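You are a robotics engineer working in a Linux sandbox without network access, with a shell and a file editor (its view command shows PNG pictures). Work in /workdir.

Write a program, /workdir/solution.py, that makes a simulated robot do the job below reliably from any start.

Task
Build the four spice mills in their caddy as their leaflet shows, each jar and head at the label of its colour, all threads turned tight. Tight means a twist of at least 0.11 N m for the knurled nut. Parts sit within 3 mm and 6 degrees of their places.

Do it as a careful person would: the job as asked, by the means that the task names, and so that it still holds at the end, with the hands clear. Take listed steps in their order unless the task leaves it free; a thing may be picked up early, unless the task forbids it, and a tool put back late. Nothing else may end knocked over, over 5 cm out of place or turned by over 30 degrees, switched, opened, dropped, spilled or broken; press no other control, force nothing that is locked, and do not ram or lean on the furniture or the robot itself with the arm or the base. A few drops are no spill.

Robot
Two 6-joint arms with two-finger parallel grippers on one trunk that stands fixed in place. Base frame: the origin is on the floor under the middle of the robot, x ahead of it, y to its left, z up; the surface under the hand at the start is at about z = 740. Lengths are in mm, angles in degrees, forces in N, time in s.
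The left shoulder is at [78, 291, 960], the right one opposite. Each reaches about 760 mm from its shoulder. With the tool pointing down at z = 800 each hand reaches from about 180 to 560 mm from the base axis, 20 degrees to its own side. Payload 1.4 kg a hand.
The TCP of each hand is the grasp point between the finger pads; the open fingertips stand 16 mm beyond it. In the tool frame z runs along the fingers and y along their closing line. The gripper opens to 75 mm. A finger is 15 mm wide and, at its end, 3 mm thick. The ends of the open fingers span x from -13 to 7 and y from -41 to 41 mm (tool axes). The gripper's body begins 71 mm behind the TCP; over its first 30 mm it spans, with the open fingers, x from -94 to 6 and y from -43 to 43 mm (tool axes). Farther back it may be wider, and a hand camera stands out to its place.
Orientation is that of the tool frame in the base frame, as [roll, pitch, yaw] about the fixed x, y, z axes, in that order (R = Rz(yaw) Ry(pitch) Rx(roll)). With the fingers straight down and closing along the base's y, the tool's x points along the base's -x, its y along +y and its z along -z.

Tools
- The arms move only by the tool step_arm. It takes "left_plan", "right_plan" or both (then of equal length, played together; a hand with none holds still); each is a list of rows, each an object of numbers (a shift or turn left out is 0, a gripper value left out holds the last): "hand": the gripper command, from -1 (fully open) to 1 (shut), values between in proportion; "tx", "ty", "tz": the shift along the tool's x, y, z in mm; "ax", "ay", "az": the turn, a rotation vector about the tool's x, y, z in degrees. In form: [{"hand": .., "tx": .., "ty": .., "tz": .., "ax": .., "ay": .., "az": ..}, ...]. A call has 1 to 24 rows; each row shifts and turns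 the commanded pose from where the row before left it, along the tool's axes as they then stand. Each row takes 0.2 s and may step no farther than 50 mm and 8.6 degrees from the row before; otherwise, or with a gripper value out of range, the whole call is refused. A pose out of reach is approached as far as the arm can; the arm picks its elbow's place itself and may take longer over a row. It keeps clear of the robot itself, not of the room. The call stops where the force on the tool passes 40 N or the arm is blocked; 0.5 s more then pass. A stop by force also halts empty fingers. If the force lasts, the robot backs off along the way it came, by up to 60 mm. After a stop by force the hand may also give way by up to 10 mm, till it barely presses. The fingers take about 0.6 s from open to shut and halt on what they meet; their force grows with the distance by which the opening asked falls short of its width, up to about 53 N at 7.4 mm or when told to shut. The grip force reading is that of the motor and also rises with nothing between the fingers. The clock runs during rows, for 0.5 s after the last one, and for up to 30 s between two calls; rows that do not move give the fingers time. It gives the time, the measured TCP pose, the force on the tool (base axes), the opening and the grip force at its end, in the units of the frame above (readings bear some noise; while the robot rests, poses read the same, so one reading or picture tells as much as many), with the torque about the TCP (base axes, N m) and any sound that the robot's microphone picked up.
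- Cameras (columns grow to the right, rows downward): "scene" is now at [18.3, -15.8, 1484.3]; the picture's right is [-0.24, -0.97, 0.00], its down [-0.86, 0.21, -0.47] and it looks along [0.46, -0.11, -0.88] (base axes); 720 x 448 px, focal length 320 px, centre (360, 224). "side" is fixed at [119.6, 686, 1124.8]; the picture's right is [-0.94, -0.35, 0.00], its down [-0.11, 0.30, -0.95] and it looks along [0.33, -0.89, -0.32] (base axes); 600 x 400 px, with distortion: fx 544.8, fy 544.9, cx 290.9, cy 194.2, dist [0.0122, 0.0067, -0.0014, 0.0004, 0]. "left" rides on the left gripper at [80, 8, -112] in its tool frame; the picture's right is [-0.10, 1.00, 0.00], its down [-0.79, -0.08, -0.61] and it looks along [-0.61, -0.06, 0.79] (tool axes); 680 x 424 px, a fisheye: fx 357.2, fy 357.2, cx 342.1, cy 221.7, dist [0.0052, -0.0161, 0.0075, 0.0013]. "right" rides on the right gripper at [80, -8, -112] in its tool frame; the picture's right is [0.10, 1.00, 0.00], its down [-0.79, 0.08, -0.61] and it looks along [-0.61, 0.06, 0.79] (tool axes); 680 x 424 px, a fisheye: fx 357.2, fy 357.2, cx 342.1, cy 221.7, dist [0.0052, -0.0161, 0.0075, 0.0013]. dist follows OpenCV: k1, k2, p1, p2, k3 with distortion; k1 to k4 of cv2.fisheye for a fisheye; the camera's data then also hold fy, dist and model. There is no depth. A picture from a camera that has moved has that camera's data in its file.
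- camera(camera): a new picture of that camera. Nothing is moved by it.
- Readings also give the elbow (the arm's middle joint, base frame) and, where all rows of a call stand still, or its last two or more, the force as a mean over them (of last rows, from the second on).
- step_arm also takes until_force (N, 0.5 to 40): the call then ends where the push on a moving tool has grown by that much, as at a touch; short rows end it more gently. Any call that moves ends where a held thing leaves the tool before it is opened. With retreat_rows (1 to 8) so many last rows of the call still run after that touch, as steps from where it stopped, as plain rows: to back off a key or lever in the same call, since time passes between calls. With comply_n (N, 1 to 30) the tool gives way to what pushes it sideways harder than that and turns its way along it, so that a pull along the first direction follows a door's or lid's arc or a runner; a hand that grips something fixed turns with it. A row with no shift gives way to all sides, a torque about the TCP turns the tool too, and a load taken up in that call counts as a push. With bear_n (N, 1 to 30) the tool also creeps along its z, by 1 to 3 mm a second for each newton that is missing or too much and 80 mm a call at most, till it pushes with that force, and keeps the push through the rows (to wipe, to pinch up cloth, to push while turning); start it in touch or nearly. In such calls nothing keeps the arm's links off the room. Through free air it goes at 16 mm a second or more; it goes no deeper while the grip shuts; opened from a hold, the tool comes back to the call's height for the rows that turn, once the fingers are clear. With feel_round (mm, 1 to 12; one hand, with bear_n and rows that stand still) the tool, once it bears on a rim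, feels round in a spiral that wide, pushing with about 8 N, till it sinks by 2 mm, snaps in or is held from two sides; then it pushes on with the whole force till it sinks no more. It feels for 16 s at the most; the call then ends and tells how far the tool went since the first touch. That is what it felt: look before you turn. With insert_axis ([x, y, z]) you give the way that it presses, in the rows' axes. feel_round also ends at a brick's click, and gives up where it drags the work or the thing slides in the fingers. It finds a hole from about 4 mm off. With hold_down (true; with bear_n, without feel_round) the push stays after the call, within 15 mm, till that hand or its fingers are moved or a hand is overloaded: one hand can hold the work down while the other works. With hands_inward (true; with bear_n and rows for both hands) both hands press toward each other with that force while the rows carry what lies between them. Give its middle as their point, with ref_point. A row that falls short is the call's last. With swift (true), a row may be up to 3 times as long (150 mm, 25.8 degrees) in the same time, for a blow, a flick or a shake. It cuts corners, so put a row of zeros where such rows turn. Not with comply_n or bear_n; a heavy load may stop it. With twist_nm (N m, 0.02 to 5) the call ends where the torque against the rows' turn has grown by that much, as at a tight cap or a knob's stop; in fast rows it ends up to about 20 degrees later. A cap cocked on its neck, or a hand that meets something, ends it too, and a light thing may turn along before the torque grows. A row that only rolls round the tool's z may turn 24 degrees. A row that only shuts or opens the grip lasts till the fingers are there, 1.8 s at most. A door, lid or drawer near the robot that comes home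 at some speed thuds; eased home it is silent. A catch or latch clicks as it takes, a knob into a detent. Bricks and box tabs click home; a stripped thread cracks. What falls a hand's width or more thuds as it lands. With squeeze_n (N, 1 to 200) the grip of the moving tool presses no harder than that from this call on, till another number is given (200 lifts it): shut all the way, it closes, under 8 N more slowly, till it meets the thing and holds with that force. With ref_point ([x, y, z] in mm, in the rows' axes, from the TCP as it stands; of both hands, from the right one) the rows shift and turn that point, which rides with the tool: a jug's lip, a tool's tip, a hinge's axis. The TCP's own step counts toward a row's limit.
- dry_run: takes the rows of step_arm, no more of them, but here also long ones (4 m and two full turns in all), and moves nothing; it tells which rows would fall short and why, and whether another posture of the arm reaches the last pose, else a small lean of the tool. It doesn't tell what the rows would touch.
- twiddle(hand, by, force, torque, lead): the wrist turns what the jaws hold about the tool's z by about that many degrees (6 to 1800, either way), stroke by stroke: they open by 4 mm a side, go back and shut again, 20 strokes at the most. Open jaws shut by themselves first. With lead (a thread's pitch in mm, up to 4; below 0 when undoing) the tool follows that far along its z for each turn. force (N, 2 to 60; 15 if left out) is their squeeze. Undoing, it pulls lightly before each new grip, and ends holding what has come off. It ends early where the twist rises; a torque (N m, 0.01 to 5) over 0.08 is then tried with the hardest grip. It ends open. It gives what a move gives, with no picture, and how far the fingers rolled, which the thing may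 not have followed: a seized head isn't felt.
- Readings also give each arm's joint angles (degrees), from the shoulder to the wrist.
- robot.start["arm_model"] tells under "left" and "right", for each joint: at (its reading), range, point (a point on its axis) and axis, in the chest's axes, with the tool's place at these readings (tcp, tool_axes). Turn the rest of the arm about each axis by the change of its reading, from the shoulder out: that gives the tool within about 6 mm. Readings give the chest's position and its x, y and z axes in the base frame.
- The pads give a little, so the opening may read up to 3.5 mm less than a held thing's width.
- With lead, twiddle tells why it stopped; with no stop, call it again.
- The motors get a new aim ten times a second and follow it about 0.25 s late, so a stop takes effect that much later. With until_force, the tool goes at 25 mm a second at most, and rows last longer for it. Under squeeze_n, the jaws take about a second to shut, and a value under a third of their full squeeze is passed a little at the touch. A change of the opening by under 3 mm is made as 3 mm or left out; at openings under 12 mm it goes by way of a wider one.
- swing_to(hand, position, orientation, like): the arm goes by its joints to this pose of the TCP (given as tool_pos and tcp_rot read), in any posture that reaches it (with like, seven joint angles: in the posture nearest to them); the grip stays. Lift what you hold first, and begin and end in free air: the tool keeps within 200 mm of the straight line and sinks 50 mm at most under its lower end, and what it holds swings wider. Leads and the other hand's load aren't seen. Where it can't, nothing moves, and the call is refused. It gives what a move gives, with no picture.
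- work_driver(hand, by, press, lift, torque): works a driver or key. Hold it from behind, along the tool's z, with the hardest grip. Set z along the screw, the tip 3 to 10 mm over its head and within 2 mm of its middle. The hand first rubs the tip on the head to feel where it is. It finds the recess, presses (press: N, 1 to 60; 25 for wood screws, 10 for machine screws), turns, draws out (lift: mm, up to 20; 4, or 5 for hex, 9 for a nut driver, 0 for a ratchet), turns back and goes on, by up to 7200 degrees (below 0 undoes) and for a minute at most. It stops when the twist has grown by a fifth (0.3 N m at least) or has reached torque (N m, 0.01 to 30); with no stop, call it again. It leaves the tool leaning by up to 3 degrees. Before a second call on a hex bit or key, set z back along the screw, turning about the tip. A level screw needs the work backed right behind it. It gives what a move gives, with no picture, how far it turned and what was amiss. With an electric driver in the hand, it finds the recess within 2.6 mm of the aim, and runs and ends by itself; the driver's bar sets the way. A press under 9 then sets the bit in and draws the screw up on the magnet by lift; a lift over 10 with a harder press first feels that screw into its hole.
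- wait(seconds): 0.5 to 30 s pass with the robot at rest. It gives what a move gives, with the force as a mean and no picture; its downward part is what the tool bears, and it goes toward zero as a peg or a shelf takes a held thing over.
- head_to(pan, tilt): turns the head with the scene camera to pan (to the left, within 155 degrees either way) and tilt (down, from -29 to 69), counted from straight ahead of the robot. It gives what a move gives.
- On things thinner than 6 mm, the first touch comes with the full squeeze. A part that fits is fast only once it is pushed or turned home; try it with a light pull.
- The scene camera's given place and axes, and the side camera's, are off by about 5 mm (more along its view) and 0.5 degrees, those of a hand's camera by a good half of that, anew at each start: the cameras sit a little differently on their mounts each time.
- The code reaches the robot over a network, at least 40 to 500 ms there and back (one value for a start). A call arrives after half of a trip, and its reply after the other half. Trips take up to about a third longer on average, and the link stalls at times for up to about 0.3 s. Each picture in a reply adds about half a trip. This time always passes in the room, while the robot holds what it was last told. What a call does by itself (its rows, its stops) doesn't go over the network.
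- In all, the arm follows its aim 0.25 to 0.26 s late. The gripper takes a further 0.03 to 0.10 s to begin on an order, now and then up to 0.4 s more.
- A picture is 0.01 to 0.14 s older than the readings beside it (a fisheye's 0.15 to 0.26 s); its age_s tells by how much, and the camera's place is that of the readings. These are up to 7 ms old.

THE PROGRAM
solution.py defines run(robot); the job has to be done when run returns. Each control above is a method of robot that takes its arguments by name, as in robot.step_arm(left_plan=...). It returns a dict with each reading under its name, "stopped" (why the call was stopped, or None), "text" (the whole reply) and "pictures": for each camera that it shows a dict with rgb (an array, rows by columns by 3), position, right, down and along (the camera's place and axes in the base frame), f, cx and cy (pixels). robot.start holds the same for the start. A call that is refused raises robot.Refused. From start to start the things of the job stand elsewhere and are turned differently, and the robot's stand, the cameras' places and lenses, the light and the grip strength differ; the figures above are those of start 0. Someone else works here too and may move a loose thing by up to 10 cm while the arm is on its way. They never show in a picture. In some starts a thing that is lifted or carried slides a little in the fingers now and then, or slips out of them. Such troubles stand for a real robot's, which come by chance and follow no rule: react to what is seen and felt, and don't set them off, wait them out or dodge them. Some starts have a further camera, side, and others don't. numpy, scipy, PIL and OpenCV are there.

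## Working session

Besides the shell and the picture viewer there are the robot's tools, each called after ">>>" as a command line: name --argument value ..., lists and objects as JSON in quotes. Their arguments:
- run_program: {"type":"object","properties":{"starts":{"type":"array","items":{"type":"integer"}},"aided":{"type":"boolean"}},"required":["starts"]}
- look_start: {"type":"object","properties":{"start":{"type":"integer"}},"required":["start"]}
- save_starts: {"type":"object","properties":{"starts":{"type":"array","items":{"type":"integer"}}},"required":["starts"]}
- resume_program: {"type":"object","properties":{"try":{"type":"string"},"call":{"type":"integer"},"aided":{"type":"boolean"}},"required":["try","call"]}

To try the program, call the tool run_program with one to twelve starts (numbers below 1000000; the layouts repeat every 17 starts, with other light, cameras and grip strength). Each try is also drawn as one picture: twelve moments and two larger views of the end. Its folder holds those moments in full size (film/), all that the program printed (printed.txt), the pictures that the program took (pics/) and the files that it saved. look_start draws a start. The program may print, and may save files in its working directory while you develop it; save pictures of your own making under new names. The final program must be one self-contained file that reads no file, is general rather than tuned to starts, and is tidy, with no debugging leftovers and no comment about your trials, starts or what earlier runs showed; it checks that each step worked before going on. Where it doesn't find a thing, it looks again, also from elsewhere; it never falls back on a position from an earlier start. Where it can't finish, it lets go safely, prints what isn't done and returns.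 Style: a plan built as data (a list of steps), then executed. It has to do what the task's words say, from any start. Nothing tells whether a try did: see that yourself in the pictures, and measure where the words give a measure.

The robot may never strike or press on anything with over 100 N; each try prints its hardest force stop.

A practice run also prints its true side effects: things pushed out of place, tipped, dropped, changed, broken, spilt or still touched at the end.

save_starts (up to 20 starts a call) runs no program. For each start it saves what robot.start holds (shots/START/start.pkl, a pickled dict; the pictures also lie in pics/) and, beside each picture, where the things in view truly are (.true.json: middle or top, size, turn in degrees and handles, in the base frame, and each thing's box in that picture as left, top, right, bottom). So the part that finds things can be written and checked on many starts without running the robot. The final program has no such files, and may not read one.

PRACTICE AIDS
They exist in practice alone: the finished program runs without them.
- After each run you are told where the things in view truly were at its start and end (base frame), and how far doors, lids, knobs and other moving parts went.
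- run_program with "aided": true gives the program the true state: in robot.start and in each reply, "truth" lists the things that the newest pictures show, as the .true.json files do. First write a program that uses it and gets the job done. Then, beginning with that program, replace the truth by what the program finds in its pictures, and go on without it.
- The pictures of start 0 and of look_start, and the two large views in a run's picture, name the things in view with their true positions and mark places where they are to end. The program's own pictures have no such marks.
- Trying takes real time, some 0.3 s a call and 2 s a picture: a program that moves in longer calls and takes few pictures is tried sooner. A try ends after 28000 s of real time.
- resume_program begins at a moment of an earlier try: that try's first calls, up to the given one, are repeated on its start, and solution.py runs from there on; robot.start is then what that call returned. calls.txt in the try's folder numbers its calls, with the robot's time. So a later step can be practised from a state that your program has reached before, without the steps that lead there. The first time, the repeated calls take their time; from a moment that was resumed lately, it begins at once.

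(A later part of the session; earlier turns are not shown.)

```bash
cd /workdir && cat src/70_skills.py
```

```text
# ---------------------------------------------------------------- taking and giving

# What a part is aimed by, and its seat over that thing's foot; over the seat, the heights of its mouth, aim and release.
WayIn = namedtuple("WayIn", "base seat mouth aim release")
WAYS_IN = {"jar": WayIn("caddy", FLOOR, 16, 32, 0), "ring": WayIn("jar", 85, 6.3, 45, 0.5), "cone": WayIn("jar", 85, 34.5, 50, 4),
           "head": WayIn("jar", 83, 9, 45, 0.5), "nut": WayIn("head", 30, 5.8, 22, 0)}
NUDGES = [(0, 0), (0, 0), (1.5, 0), (-1.5, 0), (0, 1.5), (0, -1.5), (3, 0), (-3, 0)]
FAINT = 0.5


class Missing(Trouble):
    """A thing is not where it was last seen."""

    def __init__(self, thing):
        super().__init__(f"the {thing} is not where it was")
        self.thing = thing


def base_of(part):
    return next(thing for thing in part.supports if thing.kind == WAYS_IN[part.kind].base)


class Skills(Hands):
    """Taking, bringing and screwing, each steered by the hand's camera."""

    def __init__(self, robot):
        super().__init__(robot)
        self.mills = {colour: [] for colour in COLOURS}
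        self.carried = self.grip = self.threaded = self.unchecked = None

    def in_hand(self, arm):
        tcp, rot = arm.pose()
        return Thing(self.load.kind, tcp + rot @ self.load.place, rot @ self.load.axes)

    def hold(self, arm, thing):
        tcp, rot = arm.pose()
        self.load = Thing(thing.kind, (thing.place - tcp) @ rot, rot.T @ thing.axes)

    def holds(self, arm, kind):
        return abs(arm.width - GRIPS[kind].width) < 3

    def spot(self, view, thing, doubt=3.0, hiding=()):
        """Correct where a standing thing is by a close view; gives the shift."""
        turning = {"jar": 1.0, "caddy": 0.15}.get(thing.kind, 0.0) * doubt
        found = fit(thing, view, (doubt, doubt, 0, 0, 0, turning), 2 + doubt, covered_by([*self.room.without(thing), *hiding]))
        note('spot', thing, found.place - thing.place, round((found.yaw - thing.yaw) / DEG, 1), round(found.score, 2))  #DEV
        snap(f'spot {thing.kind} {found.score:.2f}', view, found, *hiding)  #DEV
        if found.score < FAINT:
            raise Missing(thing)
        shift = found.place - thing.place
        thing.place, thing.axes = found.place, found.axes
        return shift

    def check_neighbours(self, view, thing):
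        """Make sure that the loose things round a thing still stand where they did."""
        scores = []  #DEV
        for other in self.room.without(thing):
            if other.kind in TOPS and not other.supports and np.linalg.norm(other.place - view.place) < 300:
                match = Match(OUTLINES[other.kind], [view], other.place, other.axes, covered_by(self.room.without(other)))
                whole = len(outline(OUTLINES[other.kind], (view.place - other.place) @ other.axes)[0])
                if match.count > 0.8 * whole:
                    score = match(other.place + lattice(span(5, 1), span(5, 1), [0]), other.axes).max()
                    scores.append((other.kind, round(float(score), 2)))  #DEV
                    if score < 0.4:
                        snap(f'neighbour {other.kind} {score:.2f}', view, other)  #DEV
                        raise Missing(other)
        note('neighbours', scores)  #DEV

    def check_load(self, arm, view):
        """Correct how the load sits in the fingers by a view."""
        held = self.in_hand(arm)
        if not self.holds(arm, held.kind):
            snap(f'lost {held.kind}', view, held)  #DEV
            raise Trouble(f"the {held} has slipped out")
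        found = fit(held, view, (1.0, 0.4, 0.7, 0.4, 2, 0), 3.0, frame=view.tool)
        if found.score < 0.85:
            found = max(found, fit_slid(held, view), key=lambda thing: thing.score)
        note('load', found.kind, (found.place - held.place) @ view.tool, turn_of(view.tool.T @ found.axes @ held.axes.T @ view.tool) / DEG, round(found.score, 2), arm.width)  #DEV
        snap(f'load {found.kind} {found.score:.2f}', view, found)  #DEV
        self.hold(arm, found)

    def take(self, thing, grip):
        """Go down a grip's lane, shut the fingers on a thing and lift it."""
        arm, hold, self.grip = grip.arm, GRIPS[thing.kind], grip
        self.travel(arm, *grip.pose(thing, grip.rise), hold.opening)
        view, yaw = arm.look(), thing.yaw
        self.spot(view, thing)
        self.check_neighbours(view, thing)
        if thing.kind == "jar":
            grip.rot = about_z(thing.yaw - yaw) @ grip.rot
        if grip.rise > 45:
            arm.glide(*grip.pose(thing, 45))
            self.spot(arm.look(), thing)
        arm.glide(*grip.pose(thing, 3), free=False)
        self.spot(arm.look(), thing, 2.0)
        tcp, rot = grip.pose(thing, 1)
        arm.settle(tcp + rot @ PAD, rot, PAD, (1.2, 1.2, 1.2, 2, 2, 2.5), 3)
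        miss = arm.miss(tcp + rot @ PAD, rot, PAD)
        note('take miss', miss, felt(arm))  #DEV
        if np.linalg.norm(miss[:3]) > 4:
            raise Trouble(f"the fingers do not get down to the {thing}")
        arm.shut(hold.squeeze)
        note('shut', felt(arm))  #DEV
        if not self.holds(arm, thing.kind):
            raise Trouble(f"the fingers did not get hold of the {thing}")
        self.hold(arm, thing)
        self.load.place[1] = 0
        self.carried = thing
        self.room.things.remove(thing)
        self.leave(thing, grip)
        note('lifted', self.load.place, felt(arm))  #DEV

    def leave(self, thing, grip):
        for rise in sorted({45, grip.rise}):
            grip.arm.glide(*grip.pose(thing, rise))

    def withdraw(self, arm):
        """Draw the hand up out of wherever it is."""
        tcp, rot = arm.pose()
        way = lane(tcp, rot, RISES)
        usable = np.cumprod(arm.reaches(arm.chain.solve(way, np.tile(rot, (len(way), 1, 1))), 0.0))
        end = RISES[np.argmax(usable * (100 + np.minimum(self.room.gap(way, rot, self.bulk(arm.width)), 20)))]
        for rise in sorted({min(end, 45), end} - {0}):
            arm.glide(lane(tcp, rot, rise), rot)

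    def tool_for(self, goal, rot):
        """The pose of the tool, near these axes, that brings the load to a goal."""
        axes = rot @ self.load.axes
        rot = turn(np.cross(axes[:, 2], goal.axes[:, 2])) @ rot
        if goal.kind == "jar":
            axes = goal.axes.T @ rot @ self.load.axes
            rot = about_z(-wrap(np.arctan2(axes[1, 0], axes[0, 0]), np.pi / 2)) @ rot
        return goal.place - rot @ self.load.place, rot

    def sight(self, arm, goal, doubt, resting=None):
        """Correct the load and its goal by one view; a load that rests on the mouth also tells the goal's height."""
        view = arm.look()
        self.check_load(arm, view)
        if goal.supports:
            base, held = base_of(goal), self.in_hand(arm)
            offset = (goal.place - base.place) @ base.axes
            if resting is not None:
                error = np.clip(held.place[2] - goal.place[2] - resting, -3, 3) * UP
                view.place, held.place = view.place - error, held.place - error
            self.spot(view, base, doubt, [held])
            goal.place, goal.axes = base.place + base.axes @ offset, base.axes

    def lower(self, grip, goal, height, nudge=(0, 0)):
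        """Steer the load toward a height over its goal; gives how far aside and how high it then stands."""
        arm, rot = grip.arm, self.tool_for(goal, grip.rot)[1]
        aim = goal.place + np.cross(rot[:, 1], UP) * nudge[0] + rot[:, 1] * nudge[1]
        arm.steer(aim + height * UP, rot, self.load.place, free=False)
        offset = self.in_hand(arm).place - aim
        note('lower', round(height, 1), nudge, offset, felt(arm))  #DEV
        return np.linalg.norm(offset[:2]), offset[2]

    def bring(self, grip, goal, aim):
        """Carry the load down a grip's lane to a height from which its goal is seen well."""
        arm, self.grip = grip.arm, grip
        tcp, rot = self.tool_for(goal, grip.rot)
        self.travel(arm, lane(tcp, rot, grip.rise), rot)
        self.sight(arm, goal, 3.0)
        if grip.rise > aim + 10:
            for rise in sorted({max(aim, 45), aim}, reverse=True):
                tcp, rot = self.tool_for(goal, grip.rot)
                arm.glide(lane(tcp, rot, rise), rot)
            self.sight(arm, goal, 2.0)

    def home_in(self, grip, goal, mouth, nudge=(0, 0)):
        """Bring the load to just over the mouth of its goal, correcting its aim as it sinks."""
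        tcp, rot = self.tool_for(goal, grip.rot)
        grip.arm.glide(tcp + (mouth + 7) * UP, rot, 4, free=False)
        self.sight(grip.arm, goal, 1.0)
        for height in (4.5, 3, 2):
            if self.lower(grip, goal, mouth + height, nudge)[0] < 0.8:
                break

    def enters(self, grip, goal, nudge):
        """Come down gently on the mouth of a goal; tells whether the load went in."""
        mouth = WAYS_IN[goal.kind].mouth
        self.home_in(grip, goal, mouth, nudge)
        for depth in (5.5, 7.5):
            aside, height = self.lower(grip, goal, mouth - depth, nudge)
            if aside > 4 or height < max(mouth - 4.5, 2.8):
                return aside <= 4
        return False

    def insert(self, grip, goal):
        """Bring the load through its mouth down to its seat, aiming anew where it is held up."""
        way = WAYS_IN[goal.kind]
        self.bring(grip, goal, way.aim)
        if not any(self.enters(grip, goal, nudge) for nudge in NUDGES):
            raise Trouble(f"the {goal} does not go in")
        if self.in_hand(grip.arm).place[2] > goal.place[2] + way.release + 2.5:
            tcp, rot = self.tool_for(goal, grip.rot)
            grip.arm.glide(tcp + way.release * UP, rot, 3, free=False)
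            note('seated', self.in_hand(grip.arm).place - goal.place, felt(grip.arm))  #DEV
            if self.in_hand(grip.arm).place[2] > goal.place[2] + way.release + 4:
                raise Trouble(f"the {goal} sticks on its way in")

    def let_go(self, arm, goal):
        """Open the fingers, and note that what they carried now stands at a goal."""
        arm.open(GRIPS[goal.kind].width + 15)
        thing = self.carried
        self.carried = self.load = self.threaded = None
        thing.place, thing.axes, thing.supports = goal.place, goal.axes, goal.supports
        self.room.things.append(thing)
        if thing.supports:
            self.mills[goal.colour].append(thing)
            self.unchecked = thing

    def set_down(self, grip, stop):
        """Stand the load on the table."""
        self.bring(grip, stop, 45)
        self.home_in(grip, stop, 0)
        if all(self.lower(grip, stop, height)[1] > 3 for height in (-1, -3)):
            raise Trouble(f"something lies under the {stop}")
        self.let_go(grip.arm, stop)
        self.leave(stop, grip)

    def seating(self, view, part):
        """How high (mm) and how aslant (degrees) a part stands in its seat, by a view."""
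        base = base_of(part)
        level = base.place[2] + WAYS_IN[part.kind].seat
        part.place = part.place + self.spot(view, base, 2.0)
        if part.kind != "jar":
            part.place[:2] = base.place[:2]
        play = {"jar": (1.2, 1.2, 3, 2, 2, 2), "nut": (0.15, 0.15, 2, 0.5, 0.5, 0)}.get(part.kind, (0.4, 0.4, 3, 2, 2, 0))
        found = fit(part, view, play, 4, covered_by(self.room.without(part)))
        height, slant = found.place[2] - level, np.arccos(found.axes[2, 2]) / DEG
        note('seating', part, found.place - part.place, 'height', round(height, 2), 'slant', round(slant, 1), 'score', round(found.score, 2))  #DEV
        snap(f'seat {part.kind} {found.score:.2f} h{height:.1f}', view, found, base)  #DEV
        if found.score < FAINT:
            raise Missing(part)
        part.place[2] = found.place[2] if part.kind == "nut" or height > 3.2 else level
        if part.kind == "jar":
            part.place[:2], part.axes = found.place[:2], about_z(found.yaw)
        return height, slant

    def sits_right(self, view, part):
        height, slant = self.seating(view, part)
        return height < {"jar": 6.0, "nut": 7.5}.get(part.kind, 3.2) and slant < 5

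    def swing(self, arm, place, point, rot, start, end):
        """Turn the tool about the upright through a place, where a point of the tool stays."""
        rots = about_z(np.r_[np.linspace(start, end, int(abs(end - start) / DEG / 6.5) + 2)[1:], end]) @ rot
        arm.follow(arm.joints_for(place - rots @ point, rots), free=False)
        return arm.reply[arm.side + "_moment"][2]

    def centred(self, grip, goal, resting):
        """How far (mm) the nut in hand, as it rests at a height on its spindle, is seen to stand aside."""
        self.sight(grip.arm, goal, 1.5, resting)
        offset = self.in_hand(grip.arm).place - goal.place
        note('nut offset', offset)  #DEV
        return np.linalg.norm(offset[:2])

    def start_thread(self, grip, goal):
        """Set the nut in hand on its spindle and give it a first turn."""
        arm, way = grip.arm, WAYS_IN["nut"]
        self.bring(grip, goal, way.aim)
        for _ in range(3):
            self.home_in(grip, goal, way.mouth)
            for nudge in NUDGES:
                self.lower(grip, goal, way.mouth - 2.5, nudge)
                self.lower(grip, goal, way.mouth - 4.5, nudge)
                if self.centred(grip, goal, way.mouth) < 0.9:
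                    break
            rot, point = self.tool_for(goal, grip.rot)[1], self.load.place
            self.threaded = goal
            self.swing(arm, goal.place + (way.mouth - 4.5) * UP, point, rot, 0, -grip.arc)
            note('first turn', self.in_hand(arm).place - goal.place, felt(arm))  #DEV
            if self.centred(grip, goal, way.mouth - 0.8) < 1.5:
                goal.place[2] += 5
                self.let_go(arm, goal)
                self.swing(arm, goal.place + 5 * UP, point, rot, -grip.arc, 0)
                return
            self.swing(arm, goal.place + way.mouth * UP, point, rot, -grip.arc, 0)
            self.threaded = None
        raise Trouble("the nut does not take its thread")

    def turn_tight(self, nut, grip):
        """Turn a nut down stroke by stroke, till it lies on its head and the twist has grown well past tight."""
        arm, rot = grip.arm, grip.rot
        point = (nut.place - grip.pose(nut)[0]) @ rot
        running, squeeze, twisted, idle = [0.06], 30, False, 0
        for _ in range(45):
            height, _ = self.seating(arm.look(), nut)
            if twisted and height < 1.5:
                return
            idle += height < 0.4 or twisted
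            if idle > 2:
                squeeze, idle = min(squeeze + 10, 50), 0
            arm.settle(nut.place + 1.5 * UP, rot, point, (1.0, 1.0, 1.2, 2, 2, 5), 3)
            arm.shut(squeeze)
            if not self.holds(arm, "nut"):
                raise Trouble("the fingers did not get hold of the nut")
            tcp, now = arm.pose()
            held, twists, angle = (nut.place - tcp) @ now * [1, 0, 1], [], 0.0
            before = felt(arm)  #DEV
            for end in np.linspace(0, -grip.arc, 2 if height > 1.5 else int(grip.arc / DEG / 35) + 2)[1:]:
                twists.append(self.swing(arm, nut.place - 1.0 * UP, held, rot, angle, end))
                angle, twisted = end, (np.array(twists) > np.median(running) + 0.15).sum() >= 2
                if twisted:
                    break
            if height > 1.5:
                running += twists
            note('stroke', round(height, 2), squeeze, 'twists', twists, 'held', held - point, self.in_tool(arm, held) - nut.place, before, felt(arm))  #DEV
            arm.open(GRIPS["nut"].opening)
            self.swing(arm, nut.place + 4 * UP, point, rot, angle, 0)
        raise Trouble("the nut does not get tight")

    def in_tool(self, arm, point):  #DEV
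        tcp, rot = arm.pose(); return tcp + rot @ point  #DEV
```

```bash
cd /workdir && cat src/80_steps.py dev/head.py dev/main.py build.sh dev/lib.py dev/lg.sh dev/sn.py
```

```text
# ---------------------------------------------------------------- the steps of the job

ORDER = list(WAYS_IN)


class Job(Skills):
    """The steps of the plan, and what to do when one goes wrong."""

    def __init__(self, robot):
        super().__init__(robot)
        self.caddy, self.tight, self.lost = None, [], []

    def loose(self, kind):
        return [part for part in self.room.parts(kind) if part not in self.mounted(kind)]

    def seat(self, colour, kind, below):
        """The place of a part in the mill of a colour, on the parts below it."""
        goal = Thing(kind, np.zeros(3))
        goal.supports, goal.colour = [self.caddy, *below], colour
        base = base_of(goal)
        goal.place = base.place + base.axes @ [0, self.pockets[colour] * (kind == "jar"), WAYS_IN[kind].seat]
        goal.axes = base.axes
        return goal

    def grips_on(self, thing, beside=None):
        return grips_on(self.room, self.arms, thing, self.room.without(thing) if beside is None else beside)

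    def clear_way(self):
        """Move to the front those loose parts that the built mills would put out of reach."""
        built = []
        for colour in COLOURS:
            jar = self.seat(colour, "jar", [])
            built += [jar, self.seat(colour, "head", [jar])]
        for part in [part for kind in ORDER[1:] for part in self.loose(kind)]:
            later = least_cost(self.grips_on(part, self.room.without(part, *self.room.parts("jar")) + built))
            takes = self.grips_on(part) if later > 7 else {}
            if least_cost(takes) < later - 3:
                stops = stops_for(self.room, self.arms, part, self.room.without(part) + built)
                _, take, put, stop = min(((*best_pair(takes, there), stop) for stop, there in stops), key=lambda leg: leg[0])
                note('CLEAR', part, part.place, round(later, 1), round(least_cost(takes), 1), stop.place)  #DEV
                if take:
                    self.take(part, take)
                    self.set_down(put, stop)

    def next_pair(self, kind):
        """The loose part and the seat for it that are the easiest now."""
        parts = self.loose(kind)
        goals = [self.seat(colour, kind, mill) for colour, mill in self.mills.items() if len(mill) == ORDER.index(kind)]
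        if not parts:
            raise Trouble(f"no loose {kind} was found")
        takes, gives = [self.grips_on(part) for part in parts], [self.grips_on(goal) for goal in goals]
        costs = np.array([[min(best_pair(take, give)[0], least_cost(take) + least_cost(give) + 8)
                           + 10 * HOPELESS * (part.colour not in (None, goal.colour))
                           for goal, give in zip(goals, gives)] for part, take in zip(parts, takes)])
        row, column = min(zip(*linear_sum_assignment(costs)), key=lambda pair: costs[pair])
        return parts[row], goals[column]

    def fetch(self, part, goal):
        """Take a part in a grip that serves its goal, by way of the table if need be; gives the grip for the goal."""
        for _ in range(3):
            take, give, end = plan_carry(self.room, self.arms, part, goal)
            note('CARRY', part, part.place, 'to', goal.colour, take.arm.side, 'lean', round(take.lean / DEG), [(round(np.arctan2(-g.rot[0, 1], g.rot[1, 1]) / DEG), g.rise, round(g.cost, 1)) for g in (take, give)], round(give.arc / DEG), '' if end is goal else end.place)  #DEV
            self.take(part, take)
            if end is goal:
                return give
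            self.set_down(give, end)
        raise Trouble(f"no grip brings the {part} to its place")

    def best_grip(self, thing):
        grips = self.grips_on(thing).values()
        if not grips:
            raise Trouble(f"no arm gets at the {thing}")
        return min(grips, key=lambda grip: grip.cost)

    def mounted(self, kind):
        return [part for mill in self.mills.values() for part in mill if part.kind == kind]

    def mount(self, kind, count):
        """See to it that so many parts of a kind are in their places."""
        while len(self.mounted(kind)) < count:
            part, goal = self.next_pair(kind)
            give = self.fetch(part, goal)
            if kind == "nut":
                self.start_thread(give, goal)
            else:
                self.insert(give, goal)
                self.let_go(give.arm, goal)
            give.arm.glide(*give.pose(goal, 30))
            if not self.sits_right(give.arm.look(), part):
                raise Trouble(f"the {part} does not sit right")
            self.unchecked = None
            self.leave(goal, give)

    def tighten(self):
        """Turn tight the nuts that are on their spindles."""
        for nut in [nut for nut in self.mounted("nut") if nut not in self.tight]:
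            grip = self.grip = self.best_grip(nut)
            note('TIGHTEN', grip.arm.side, 'lean', round(grip.lean / DEG), round(np.arctan2(-grip.rot[0, 1], grip.rot[1, 1]) / DEG), 'arc', round(grip.arc / DEG), round(grip.cost, 1))  #DEV
            self.travel(grip.arm, *grip.pose(nut, grip.rise), GRIPS["nut"].opening)
            self.seating(grip.arm.look(), nut)
            for rise in (45, 4):
                grip.arm.glide(*grip.pose(nut, rise))
            self.turn_tight(nut, grip)
            self.tight.append(nut)
            self.leave(nut, grip)

    def find_again(self, thing):
        """Look for a loose part round its last place, then all over the table."""
        views, known = [], self.room.without(thing)
        near = thing.place + lattice([-40, 40], [-50, 50], [0])
        near[:, 2] = TABLE
        for places in (near, lattice([300, 450, 600], np.arange(-520, 300, 160), [TABLE])):
            for place in places:
                views += self.look_at(place, nearby(views, place, 300), 280)
            for found in candidates(thing.kind, views, known, count=6)[:3]:
                views += self.look_at(found.place, nearby(views, found.place, 300))
                refine(found, nearby(views, found.place), hidden=covered_by(known))
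                note('candidate', found, found.place, round(found.score, 2), found.seen)  #DEV
                snap(f'candidate {found.kind} {found.score:.2f}', views[-1], found)  #DEV
                if found.score > SURE[thing.kind] and found.seen > 1:
                    thing.place, thing.axes, thing.supports = found.place, found.axes, ()
                    self.room.things.append(thing)
                    return
        raise Trouble(f"the {thing} cannot be found")

    def put_aside(self, arm):
        """Stand what the hand carries on a bare spot."""
        key = arm.side, self.grip.lean
        stops = [(there[key], stop) for stop, there in stops_for(self.room, self.arms, self.carried, self.room.things) if key in there]
        if not stops:
            raise Trouble(f"there is no spot for the {self.carried}")
        self.set_down(*min(stops, key=lambda stop: stop[0].cost))

    def free_hand(self):
        """Let the working hand draw up, empty."""
        arm = self.busy
        if arm is None:
            return
        if self.carried and not self.holds(arm, self.carried.kind):
            self.carried.place = self.in_hand(arm).place
            self.lost.append(self.carried)
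            self.carried = self.load = self.threaded = None
        if self.threaded:
            self.let_go(arm, self.threaded)
        elif not self.carried:
            arm.open(arm.width + 14)
        self.withdraw(arm)
        if self.carried:
            self.put_aside(arm)

    def examine(self, part):
        """Judge a part in its seat from other sides: leave it, take it off again or give it up as lost."""
        views, verdicts = [], []
        for _ in range(3):
            for view in self.look_at(part.place + 10 * UP, views, 200):
                views.append(view)
                try:
                    verdicts.append(self.sits_right(view, part))
                except Missing:
                    pass
            if sum(verdicts) == 2:
                break
        note('examined', part, verdicts)  #DEV
        if 2 * sum(verdicts) <= len(verdicts):
            if verdicts:
                self.take(part, self.best_grip(part))
            else:
                self.room.things.remove(part)
                self.lost.append(part)
            for mill in self.mills.values():
                mill[:] = [other for other in mill if other is not part]
        self.unchecked = None

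    def find_caddy_again(self):
        """Find where the caddy stands now, and move with it what it holds."""
        views = []
        for y in (-120, -40, 40, 120) * 2:
            place = self.caddy.place + self.caddy.axes @ [0, y, FLOOR]
            views += self.look_at(place, nearby(views, place, 350), 280)
        found = find_caddy(views, 0)
        note('caddy again', found.place - self.caddy.place, found.score)  #DEV
        if found.score < FAINT:
            raise Trouble("the caddy was not found")
        rot = found.axes @ self.caddy.axes.T
        for thing in [part for mill in self.mills.values() for part in mill] + [self.caddy]:
            thing.place, thing.axes = found.place + rot @ (thing.place - self.caddy.place), rot @ thing.axes

    def recover(self, trouble):
        """Free the hand, and find what has gone astray."""
        if self.grip:
            self.room.failed.append(self.grip)
        missing = trouble.thing if isinstance(trouble, Missing) else None
        if missing in self.room.things and missing.kind in ORDER and missing in self.loose(missing.kind):
            self.room.things.remove(missing)
            self.lost.append(missing)
        self.free_hand()
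        if missing and missing is self.caddy:
            self.find_caddy_again()
        if missing in self.mounted("nut") and missing not in self.tight:
            self.unchecked = missing
        if self.unchecked:
            self.examine(self.unchecked)
            self.free_hand()
        while self.lost:
            self.find_again(self.lost[0])
            self.lost.pop(0)

    def perform(self, action, *details):
        """Do one step, and try again from a safe state when it goes wrong."""
        trouble, self.room.failed = None, []
        for _ in range(7):
            try:
                if trouble:
                    self.recover(trouble)
                getattr(self, action)(*details)
                return
            except Trouble as new:
                trouble = new
                print(f"{action}: {trouble}")
                note('TROUBLE', trouble)  #DEV
                checkpoint(self); DEV.get('halt') and 1 / 0  #DEV
        raise trouble

    def give_up(self):
        """Put down what is in hand and draw back, as far as that can be done."""
        for action in (self.free_hand, self.park):
            try:
                action()
            except Trouble as trouble:
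                print(trouble)

    def undone(self):
        missing = [f"the {colour} mill's {kind}" for colour, mill in self.mills.items() for kind in ORDER[len(mill):]]
        return missing + [f"tightening the {nut.supports[1].colour} mill's nut" for nut in self.mounted("nut") if nut not in self.tight]


MILLS = (1, 2, 3, 4)
PLAN = ([("survey",)]
        + [step for count in MILLS for step in (("clear_way",), ("mount", "jar", count))]
        + [("mount", kind, count) for kind in ("ring", "cone", "head") for count in MILLS]
        + [step for count in MILLS for step in (("mount", "nut", count), ("tighten",))]
        + [("park",)])
import pickle, os, copy, time as _time
import numpy as np
np.set_printoptions(precision=2, suppress=True, linewidth=220, legacy='1.25')
DEV = {'calls': 0, 'n': 0}
def note(*a):
    if DEV.get('quiet'): return
    if DEV.get('stdout'): print(*a); return
    with open('log.txt', 'a') as f: print(f"[{DEV['calls']}]", *a, file=f)
class Counted:
    def __init__(s, r): s.r = r; s.start = r.start; s.Refused = r.Refused
    def __getattr__(s, k):
        f = getattr(s.r, k)
        def g(**kw):
            out = f(**kw); DEV['calls'] += 1; return out
        return g
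def slim(v):
    return {k: x for k, x in vars(v).items() if k not in ('field', 'mask')}
def freeze(o):
    "object graph -> plain data, so that it can be read under another module name"
    import io
    class P(pickle.Pickler):
        def persistent_id(s, x):
            if isinstance(x, type) and x.__name__ in ('Thing', 'Arm', 'Chain', 'Room', 'Hands', 'Job', 'View', 'Grip', 'Mill'): return x.__name__
            if type(x).__name__ in ('Counted', 'FakeRobot', 'SimRobot'): return 'robot'
    b = io.BytesIO(); P(b).dump(o); return b.getvalue()
def thaw(data, robot=None):
    import io
    class U(pickle.Unpickler):
        def persistent_load(s, k): return robot if k == 'robot' else (globals().get('Job', globals()['Hands']) if k == 'Hands' else globals()[k])
    return U(io.BytesIO(data)).load()
def checkpoint(job):
    open(f"state_{DEV['calls']:04d}.pkl", 'wb').write(freeze(job))
    pickle.dump(DEV.get('trace', []), open('trace.pkl', 'wb'))
def snap(tag, view, *things):
    "picture with outlines"
    import cv2
    os.makedirs('snaps', exist_ok=True); DEV['n'] += 1
    U = []
    for t in things:
        pts, _ = outline(OUTLINES[t.kind], (view.place - t.place) @ t.axes); U.append(view.project(t.place + pts @ t.axes.T))
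    c = (U[0].min(0) + U[0].max(0)) / 2; r = max(60, (U[0].max(0) - U[0].min(0)).max() * .75)
    s = 330 / (2 * r); M = np.array([[-s, 0, 165 + s * c[0]], [0, -s, 165 + s * c[1]]])
    im = cv2.warpAffine((255 * (view.rgb / 255.) ** .7).astype(np.uint8), M, (330, 330), flags=cv2.INTER_CUBIC)[..., ::-1].copy()
    for u, col in zip(U, ((0, 255, 255), (255, 0, 255), (0, 255, 0), (255, 255, 0))):
        for p in u @ M[:, :2].T + M[:, 2]:
            if np.abs(p).max() < 1000: cv2.circle(im, (int(p[0] * 16), int(p[1] * 16)), 10, col, -1, cv2.LINE_AA, 4)
    cv2.putText(im, f"{DEV['calls']} {tag}", (3, 12), 0, .42, (0, 255, 0))
    name = f"snaps/{DEV['calls']:04d}_{DEV['n']:03d}_{tag.replace(' ', '_')}"
    cv2.imwrite(name + '.png', im)
    open(name + '.pkl', 'wb').write(freeze((slim(view), things)))
def resume(robot, run, call):
    DEV['calls'] = call
    job = thaw(open(f'/workdir/runs/{run}/state_{call:04d}.pkl', 'rb').read(), Counted(robot))
    return job
def felt(arm):
    r = arm.reply; s = arm.side
    extra = [k + str(v) for k, v in r.items() if not (k.startswith(('left', 'right', 'chest', 'head')) or k in ('time', 'text', 'pictures', 'stopped'))]
    return f"F{np.array(r[s + '_ft_force'])} Mz{r[s + '_moment'][2]} w{arm.width} g{r[s + '_grasp_force']} {extra or ''}"


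def run(robot):
    job, first = Job(Counted(robot)), 0
    if RESUME:
        job = resume(robot, *RESUME); first = job.step
    t0 = _time.time()
    try:
        for job.step in range(first, len(PLAN)):
            checkpoint(job)
            note('STEP', job.step, PLAN[job.step], 'robot time', job.arms['right'].reply['time'], 'real', round(_time.time() - t0))
            job.perform(*PLAN[job.step])
    except Trouble as trouble:
        note('GAVE UP', trouble)
        job.give_up()
        print("Not done:", len(job.undone()))
    else:
        checkpoint(job); note('DONE', 'robot time', job.arms['right'].reply['time'], 'real', round(_time.time() - t0)); print('done')
#!/bin/bash
# build.sh [RUN CALL] : dev helpers + library + dev/main.py (resumes from runs/RUN/state_CALL.pkl if given)
cd /workdir; cat dev/head.py src/[1-8]*.py ${MAIN:-dev/main.py} > solution.py
if [ -n "$1" ]; then echo "RESUME = ('$1', $2)" >> solution.py; else echo "RESUME = None" >> solution.py; fi
python -m py_compile solution.py
import os; os.environ['OMP_NUM_THREADS']='1'
import pickle, glob, json, sys, time
sys.path.insert(0,'/workdir'); sys.path.insert(0,'/workdir/dev')
exec(open('/workdir/dev/head.py').read()); DEV['stdout']=True
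for f in sorted(glob.glob('/workdir/src/*.py')): exec(compile(open(f).read(),f,'exec'))
cv2.setNumThreads(1)
from mont import mont
from plot import plot
np.set_printoptions(precision=2,suppress=True,linewidth=200)
class FakeRobot:
    def __init__(s,n): s.start=pickle.load(open(f'/workdir/shots/{n%17}/start.pkl','rb'))
def mkview(d):
    v=View.__new__(View); v.__dict__.update(d); return v
def truth(n):
    T={}
    for f in glob.glob(f'/workdir/shots/{n%17}/pics/*.true.json'):
        for t in json.load(open(f))['things']: T[(t['name'],tuple(t['centre']))]=t
    return list(T.values())
def save(name,rgb): cv2.imwrite('/workdir/v/'+name+'.png',np.clip(rgb[...,::-1] if rgb.ndim==3 else rgb,0,255).astype(np.uint8))

def load(run,n=23):
    "calibrated views + arms of a survey log (cached)"
    st=int(run.split('start')[1]); f=f'/workdir/runs/{run}/cal2.pkl'
    arms={s:Arm(FakeRobot(st),s) for s in ('left','right')}
    V=[mkview(v) for v in pickle.load(open(f'/workdir/runs/{run}/log.pkl','rb'))[0]]
    if not os.path.exists(f):
        calibrate(arms,V[:n])
        for v in V[n:]:
            a=arms[v.side]; v.tcp,v.tool=a.chain.pose(v.joints+a.offsets); v.place=v.tcp+v.tool@a.mount[0]; v.axes=v.tool@a.mount[1]
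        pickle.dump(([(v.tcp,v.tool,v.place,v.axes) for v in V],{s:(a.offsets,a.mount,a.chain.tilt,a.chain.shift) for s,a in arms.items()}),open(f,'wb'))
    P,C=pickle.load(open(f,'rb'))
    for v,p in zip(V,P): v.tcp,v.tool,v.place,v.axes=p
    for s,a in arms.items(): a.offsets,a.mount,a.chain.tilt,a.chain.shift=C[s]
    return V,arms
def bright(rgb,g=.7): return (255*(rgb/255.)**g).astype(np.uint8)
def overlay(v,edges,place,axes=np.eye(3),r=50,size=330,centre=None,dots=True):
    pts,_=outline(edges,(v.place-place)@axes); uv=v.project(place+pts@axes.T)
    c=(uv.min(0)+uv.max(0))/2 if centre is None else v.project(centre)
    if r is None: r=(uv.max(0)-uv.min(0)).max()*.6+4
    s=size/(2*r); M=np.array([[-s,0,size/2+s*c[0]],[0,-s,size/2+s*c[1]]])
    im=cv2.warpAffine(bright(v.rgb),M,(size,size),flags=cv2.INTER_CUBIC)[...,::-1].copy()
    if dots:
        for p in uv@M[:,:2].T+M[:,2]: cv2.circle(im,(int(p[0]*16),int(p[1]*16)),14,(0,255,255),-1,cv2.LINE_AA,4)
    return im
def snaps(run,key=''):
    out=[]
    for f in sorted(glob.glob(f'/workdir/runs/{run}/snaps/*{key}*.pkl')):
        d,things=thaw(open(f,'rb').read()); out.append((os.path.basename(f)[:-4],mkview(d),things))
    return out
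#!/bin/bash
# lg.sh RUN first last : log lines between two calls
awk -v a=$2 -v b=$3 '{n=substr($1,2,length($1)-2)+0; if(n>=a&&n<=b)print}' /workdir/runs/$1/log.txt | grep -v "neighbours" | cut -c1-${4:-170}
import sys,glob,cv2,numpy as np
run=sys.argv[1]; lo=int(sys.argv[2]) if len(sys.argv)>2 else 0; hi=int(sys.argv[3]) if len(sys.argv)>3 else 99999; key=sys.argv[4] if len(sys.argv)>4 else ''
F=[f for f in sorted(glob.glob(f'/workdir/runs/{run}/snaps/*.png')) if lo<=int(f.split('/')[-1][:4])<=hi and key in f.split('/')[-1]][:20]
I=[cv2.imread(f) for f in F]; n=4 if len(I)<=16 else 5
while len(I)%n: I.append(I[0]*0)
cv2.imwrite('/workdir/v/a.png',np.vstack([np.hstack(I[k:k+n]) for k in range(0,len(I),n)]))
```

```bash
cd /workdir && for s in 19 20 21 22 23 24 25 26; do echo "== $s"; grep -E "TROUBLE|STOP|GAVE|DONE|TIGHT WAY" runs/022_start$s/log.txt | cut -c1-150; done; ls runs/022_start25 | head -80 | tr '\n' ' '
```

```text
== 19
[90] TIGHT WAY -5.8 least 16.4 at 1 of 58
[100] TIGHT WAY -6.9 least 17.1 at 3 of 68
[161] TIGHT WAY -1.6 least 20.8 at 3 of 46
[171] TIGHT WAY -8.2 least 15.8 at 49 of 54
[188] TIGHT WAY -1.8 least 20.1 at 69 of 70
[200] TIGHT WAY -8.3 least 15.7 at 71 of 77
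[300] TROUBLE the fingers do not get down to the ring
[302] TIGHT WAY -2.3 least 18.3 at 0 of 66
[311] TIGHT WAY -2.3 least 19.0 at 2 of 48
[338] TROUBLE the red jar is not where it was
[388] TROUBLE the red jar is not where it was
[452] TROUBLE the fingers do not get down to the cone
[879] TROUBLE a pose lies out of the right arm's reach
[899] TROUBLE a pose lies out of the left arm's reach
[926] TROUBLE a pose lies out of the right arm's reach
[1135] TROUBLE the fingers did not get hold of the nut
[1166] TROUBLE the red head is not where it was
[1171] TROUBLE a pose lies out of the right arm's reach
[1173] TIGHT WAY -25.4 least -1.8 at 72 of 89
[1173] TROUBLE the right arm has no free way
[1179] STOP time: 2787.3
[1180] TROUBLE the right arm was stopped: stopped in row 24 (right hand): the held thing left the tool; the commanded pose is now the measured one
[1182] TIGHT WAY -4.7 least 19.3 at 6 of 88
[1247] STOP time: 2973.1
[1247] TROUBLE the left arm was stopped: left hand out of reach, approached as far as the arm can
[1327] TROUBLE the nut cannot be found
[1327] GAVE UP the nut cannot be found
== 20
[101] TROUBLE the fingers do not get down to the green jar
[104] TIGHT WAY -0.9 least 21.5 at 81 of 85
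[233] TROUBLE something lies under the jar
[258] STOP time: 577.6
[259] TROUBLE the left arm was stopped: stopped in row 8 (left hand): the held thing left the tool; the commanded pose is now the measured one
[270] TIGHT WAY -3.0 least 14.4 at 1 of 58
[305] TIGHT WAY -1.1 least 22.9 at 50 of 55
[334] TIGHT WAY -0.9 least 17.7 at 2 of 52
[364] TROUBLE the fingers do not get down to the ring
[399] TROUBLE the fingers did not get hold of the ring
[409] TROUBLE the fingers did not get hold of the ring
[416] TROUBLE the ring is not where it was
[442] TROUBLE the fingers do not get down to the ring
[456] TROUBLE the fingers did not get hold of the ring
[460] TROUBLE the ring is not where it was
[479] TROUBLE the fingers did not get hold of the ring
[479] GAVE UP the fingers did not get hold of the ring
== 21
[180] TIGHT WAY -8.7 least 15.3 at 41 of 45
[196] TIGHT WAY -1.9 least 20.6 at 2 of 51
[249] TIGHT WAY -0.7 least 18.1 at 2 of 47
[350] TROUBLE the cone is not where it was
[362] TIGHT WAY -4.0 least 12.1 at 86 of 90
[614] TROUBLE the blue head sticks on its way in
[619] STOP time: 1341.9
[620] TROUBLE the right arm was stopped: stopped in row 12 (right hand): the held thing left the tool; the commanded pose is now the measured one
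[802] TIGHT WAY -1.3 least 20.9 at 58 of 59
[841] TROUBLE the green head is not where it was
[864] STOP time: 1907.2
[865] TROUBLE the right arm was stopped: stopped in row 16 (right hand): the held thing left the tool; the commanded pose is now the measured one
[939] TROUBLE the nut cannot be found
[993] STOP time: 2242.9
[994] TROUBLE the right arm was stopped: stopped in row 14 (right hand): the arm was blocked; the commanded pose is now the measured one
[1073] TROUBLE the nut cannot be found
[1149] TROUBLE the nut cannot be found
[1205] STOP time: 2795.8
[1206] TROUBLE the right arm was stopped: stopped in row 15 (right hand): the arm was blocked (forearm on something outside); the commanded pose is no
[1206] GAVE UP the right arm was stopped: stopped in row 15 (right hand): the arm was blocked (forearm on something outside); the commanded pose is no
== 22
[108] TIGHT WAY -0.7 least 17.8 at 55 of 58
[118] TROUBLE the fingers do not get down to the red jar
[183] TIGHT WAY -1.1 least 21.3 at 46 of 50
[194] TIGHT WAY -6.2 least 17.8 at 61 of 65
[219] TIGHT WAY -1.2 least 22.5 at 2 of 64
[258] TIGHT WAY -0.2 least 23.8 at 40 of 44
[278] TROUBLE the ring is not where it was
[1062] TROUBLE no arm can take the nut
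[1063] TROUBLE no arm can take the nut
[1064] TROUBLE no arm can take the nut
[1065] TROUBLE no arm can take the nut
[1066] TROUBLE no arm can take the nut
[1067] TROUBLE no arm can take the nut
[1068] TROUBLE no arm can take the nut
[1068] GAVE UP no arm can take the nut
== 23
[146] TIGHT WAY -2.1 least 19.9 at 2 of 48
[157] TROUBLE the fingers do not get down to the red jar
[173] TIGHT WAY -7.2 least 16.8 at 69 of 74
[202] STOP time: 456.0
[203] TROUBLE the left arm was stopped: stopped in row 9 (left hand): the held thing left the tool; the commanded pose is now the measured one
[214] TIGHT WAY -2.7 least 11.6 at 1 of 49
[220] TROUBLE the black jar is not where it was
[232] TIGHT WAY -2.4 least 11.8 at 1 of 78
[268] TROUBLE the fingers do not get down to the black jar
[271] TIGHT WAY -2.9 least 18.4 at 89 of 92
[281] TROUBLE the fingers do not get down to the black jar
[284] TIGHT WAY -4.4 least 18.3 at 2 of 122
[295] TROUBLE the fingers do not get down to the black jar
[298] TIGHT WAY -3.7 least 19.8 at 2 of 68
[308] TROUBLE the fingers do not get down to the black jar
[323] TIGHT WAY -4.8 least 19.2 at 60 of 65
[346] TIGHT WAY -3.3 least 13.1 at 2 of 45
[353] TROUBLE the fingers do not get down to the ring
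[362] TROUBLE the fingers do not get down to the ring
[371] TROUBLE the fingers do not get down to the ring
[381] TROUBLE the fingers do not get down to the ring
[559] TROUBLE the cone is not where it was
[808] TROUBLE the fingers do not get down to the nut
[850] TROUBLE a pose lies out of the right arm's reach
[930] TROUBLE the nut cannot be found
[1002] TROUBLE the nut cannot be found
[1078] TROUBLE the nut cannot be found
[1151] TROUBLE the nut cannot be found
[1224] TROUBLE the nut cannot be found
[1224] GAVE UP the nut cannot be found
== 24
[155] TIGHT WAY -1.9 least 20.9 at 57 of 58
[164] TROUBLE the fingers do not get down to the red jar
[181] TIGHT WAY -0.8 least 23.2 at 15 of 52
[198] TROUBLE no arm can take the black jar
[199] TROUBLE no arm can take the black jar
[200] TROUBLE no arm can take the black jar
[201] TROUBLE no arm can take the black jar
[202] TROUBLE no arm can take the black jar
[203] TROUBLE no arm can take the black jar
[204] TROUBLE no arm can take the black jar
[204] GAVE UP no arm can take the black jar
== 25
[95] TIGHT WAY -0.3 least 20.6 at 1 of 66
[165] TIGHT WAY -0.8 least 21.9 at 49 of 50
[174] TROUBLE the fingers do not get down to the blue jar
[178] TIGHT WAY -1.7 least 20.3 at 73 of 76
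[189] TIGHT WAY -9.1 least 14.9 at 93 of 100
[227] TIGHT WAY -3.3 least 20.7 at 3 of 52
[238] TIGHT WAY -9.5 least 14.5 at 61 of 68
[273] TIGHT WAY -2.8 least 15.8 at 2 of 60
[278] TROUBLE the ring is not where it was
[1198] DONE robot time 2827.7 real 3557
== 26
[127] TIGHT WAY -1.4 least 19.5 at 60 of 63
[155] TIGHT WAY -2.3 least 20.1 at 67 of 71
[167] TIGHT WAY -1.0 least 23.0 at 6 of 51
[275] TROUBLE the ring is not where it was
[396] TROUBLE the cone is not where it was
[426] TROUBLE no loose cone was found
[427] TROUBLE no loose cone was found
[428] TROUBLE no loose cone was found
[429] TROUBLE no loose cone was found
[430] TROUBLE no loose cone was found
[431] TROUBLE no loose cone was found
[432] TROUBLE no loose cone was found
[432] GAVE UP no loose cone was found
calls.txt film film.png log.txt pics printed.txt snaps solution.py state_0000.pkl state_0085.pkl state_0106.pkl state_0136.pkl state_0165.pkl state_0174.pkl state_0227.pkl state_0273.pkl state_0278.pkl state_0322.pkl state_0345.pkl state_0372.pkl state_0399.pkl state_0425.pkl state_0453.pkl state_0475.pkl state_0496.pkl state_0522.pkl state_0544.pkl state_0568.pkl state_0594.pkl state_0627.pkl state_0743.pkl state_0775.pkl state_0890.pkl state_0928.pkl state_1047.pkl state_1080.pkl state_1196.pkl state_1198.pkl trace.pkl 
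```

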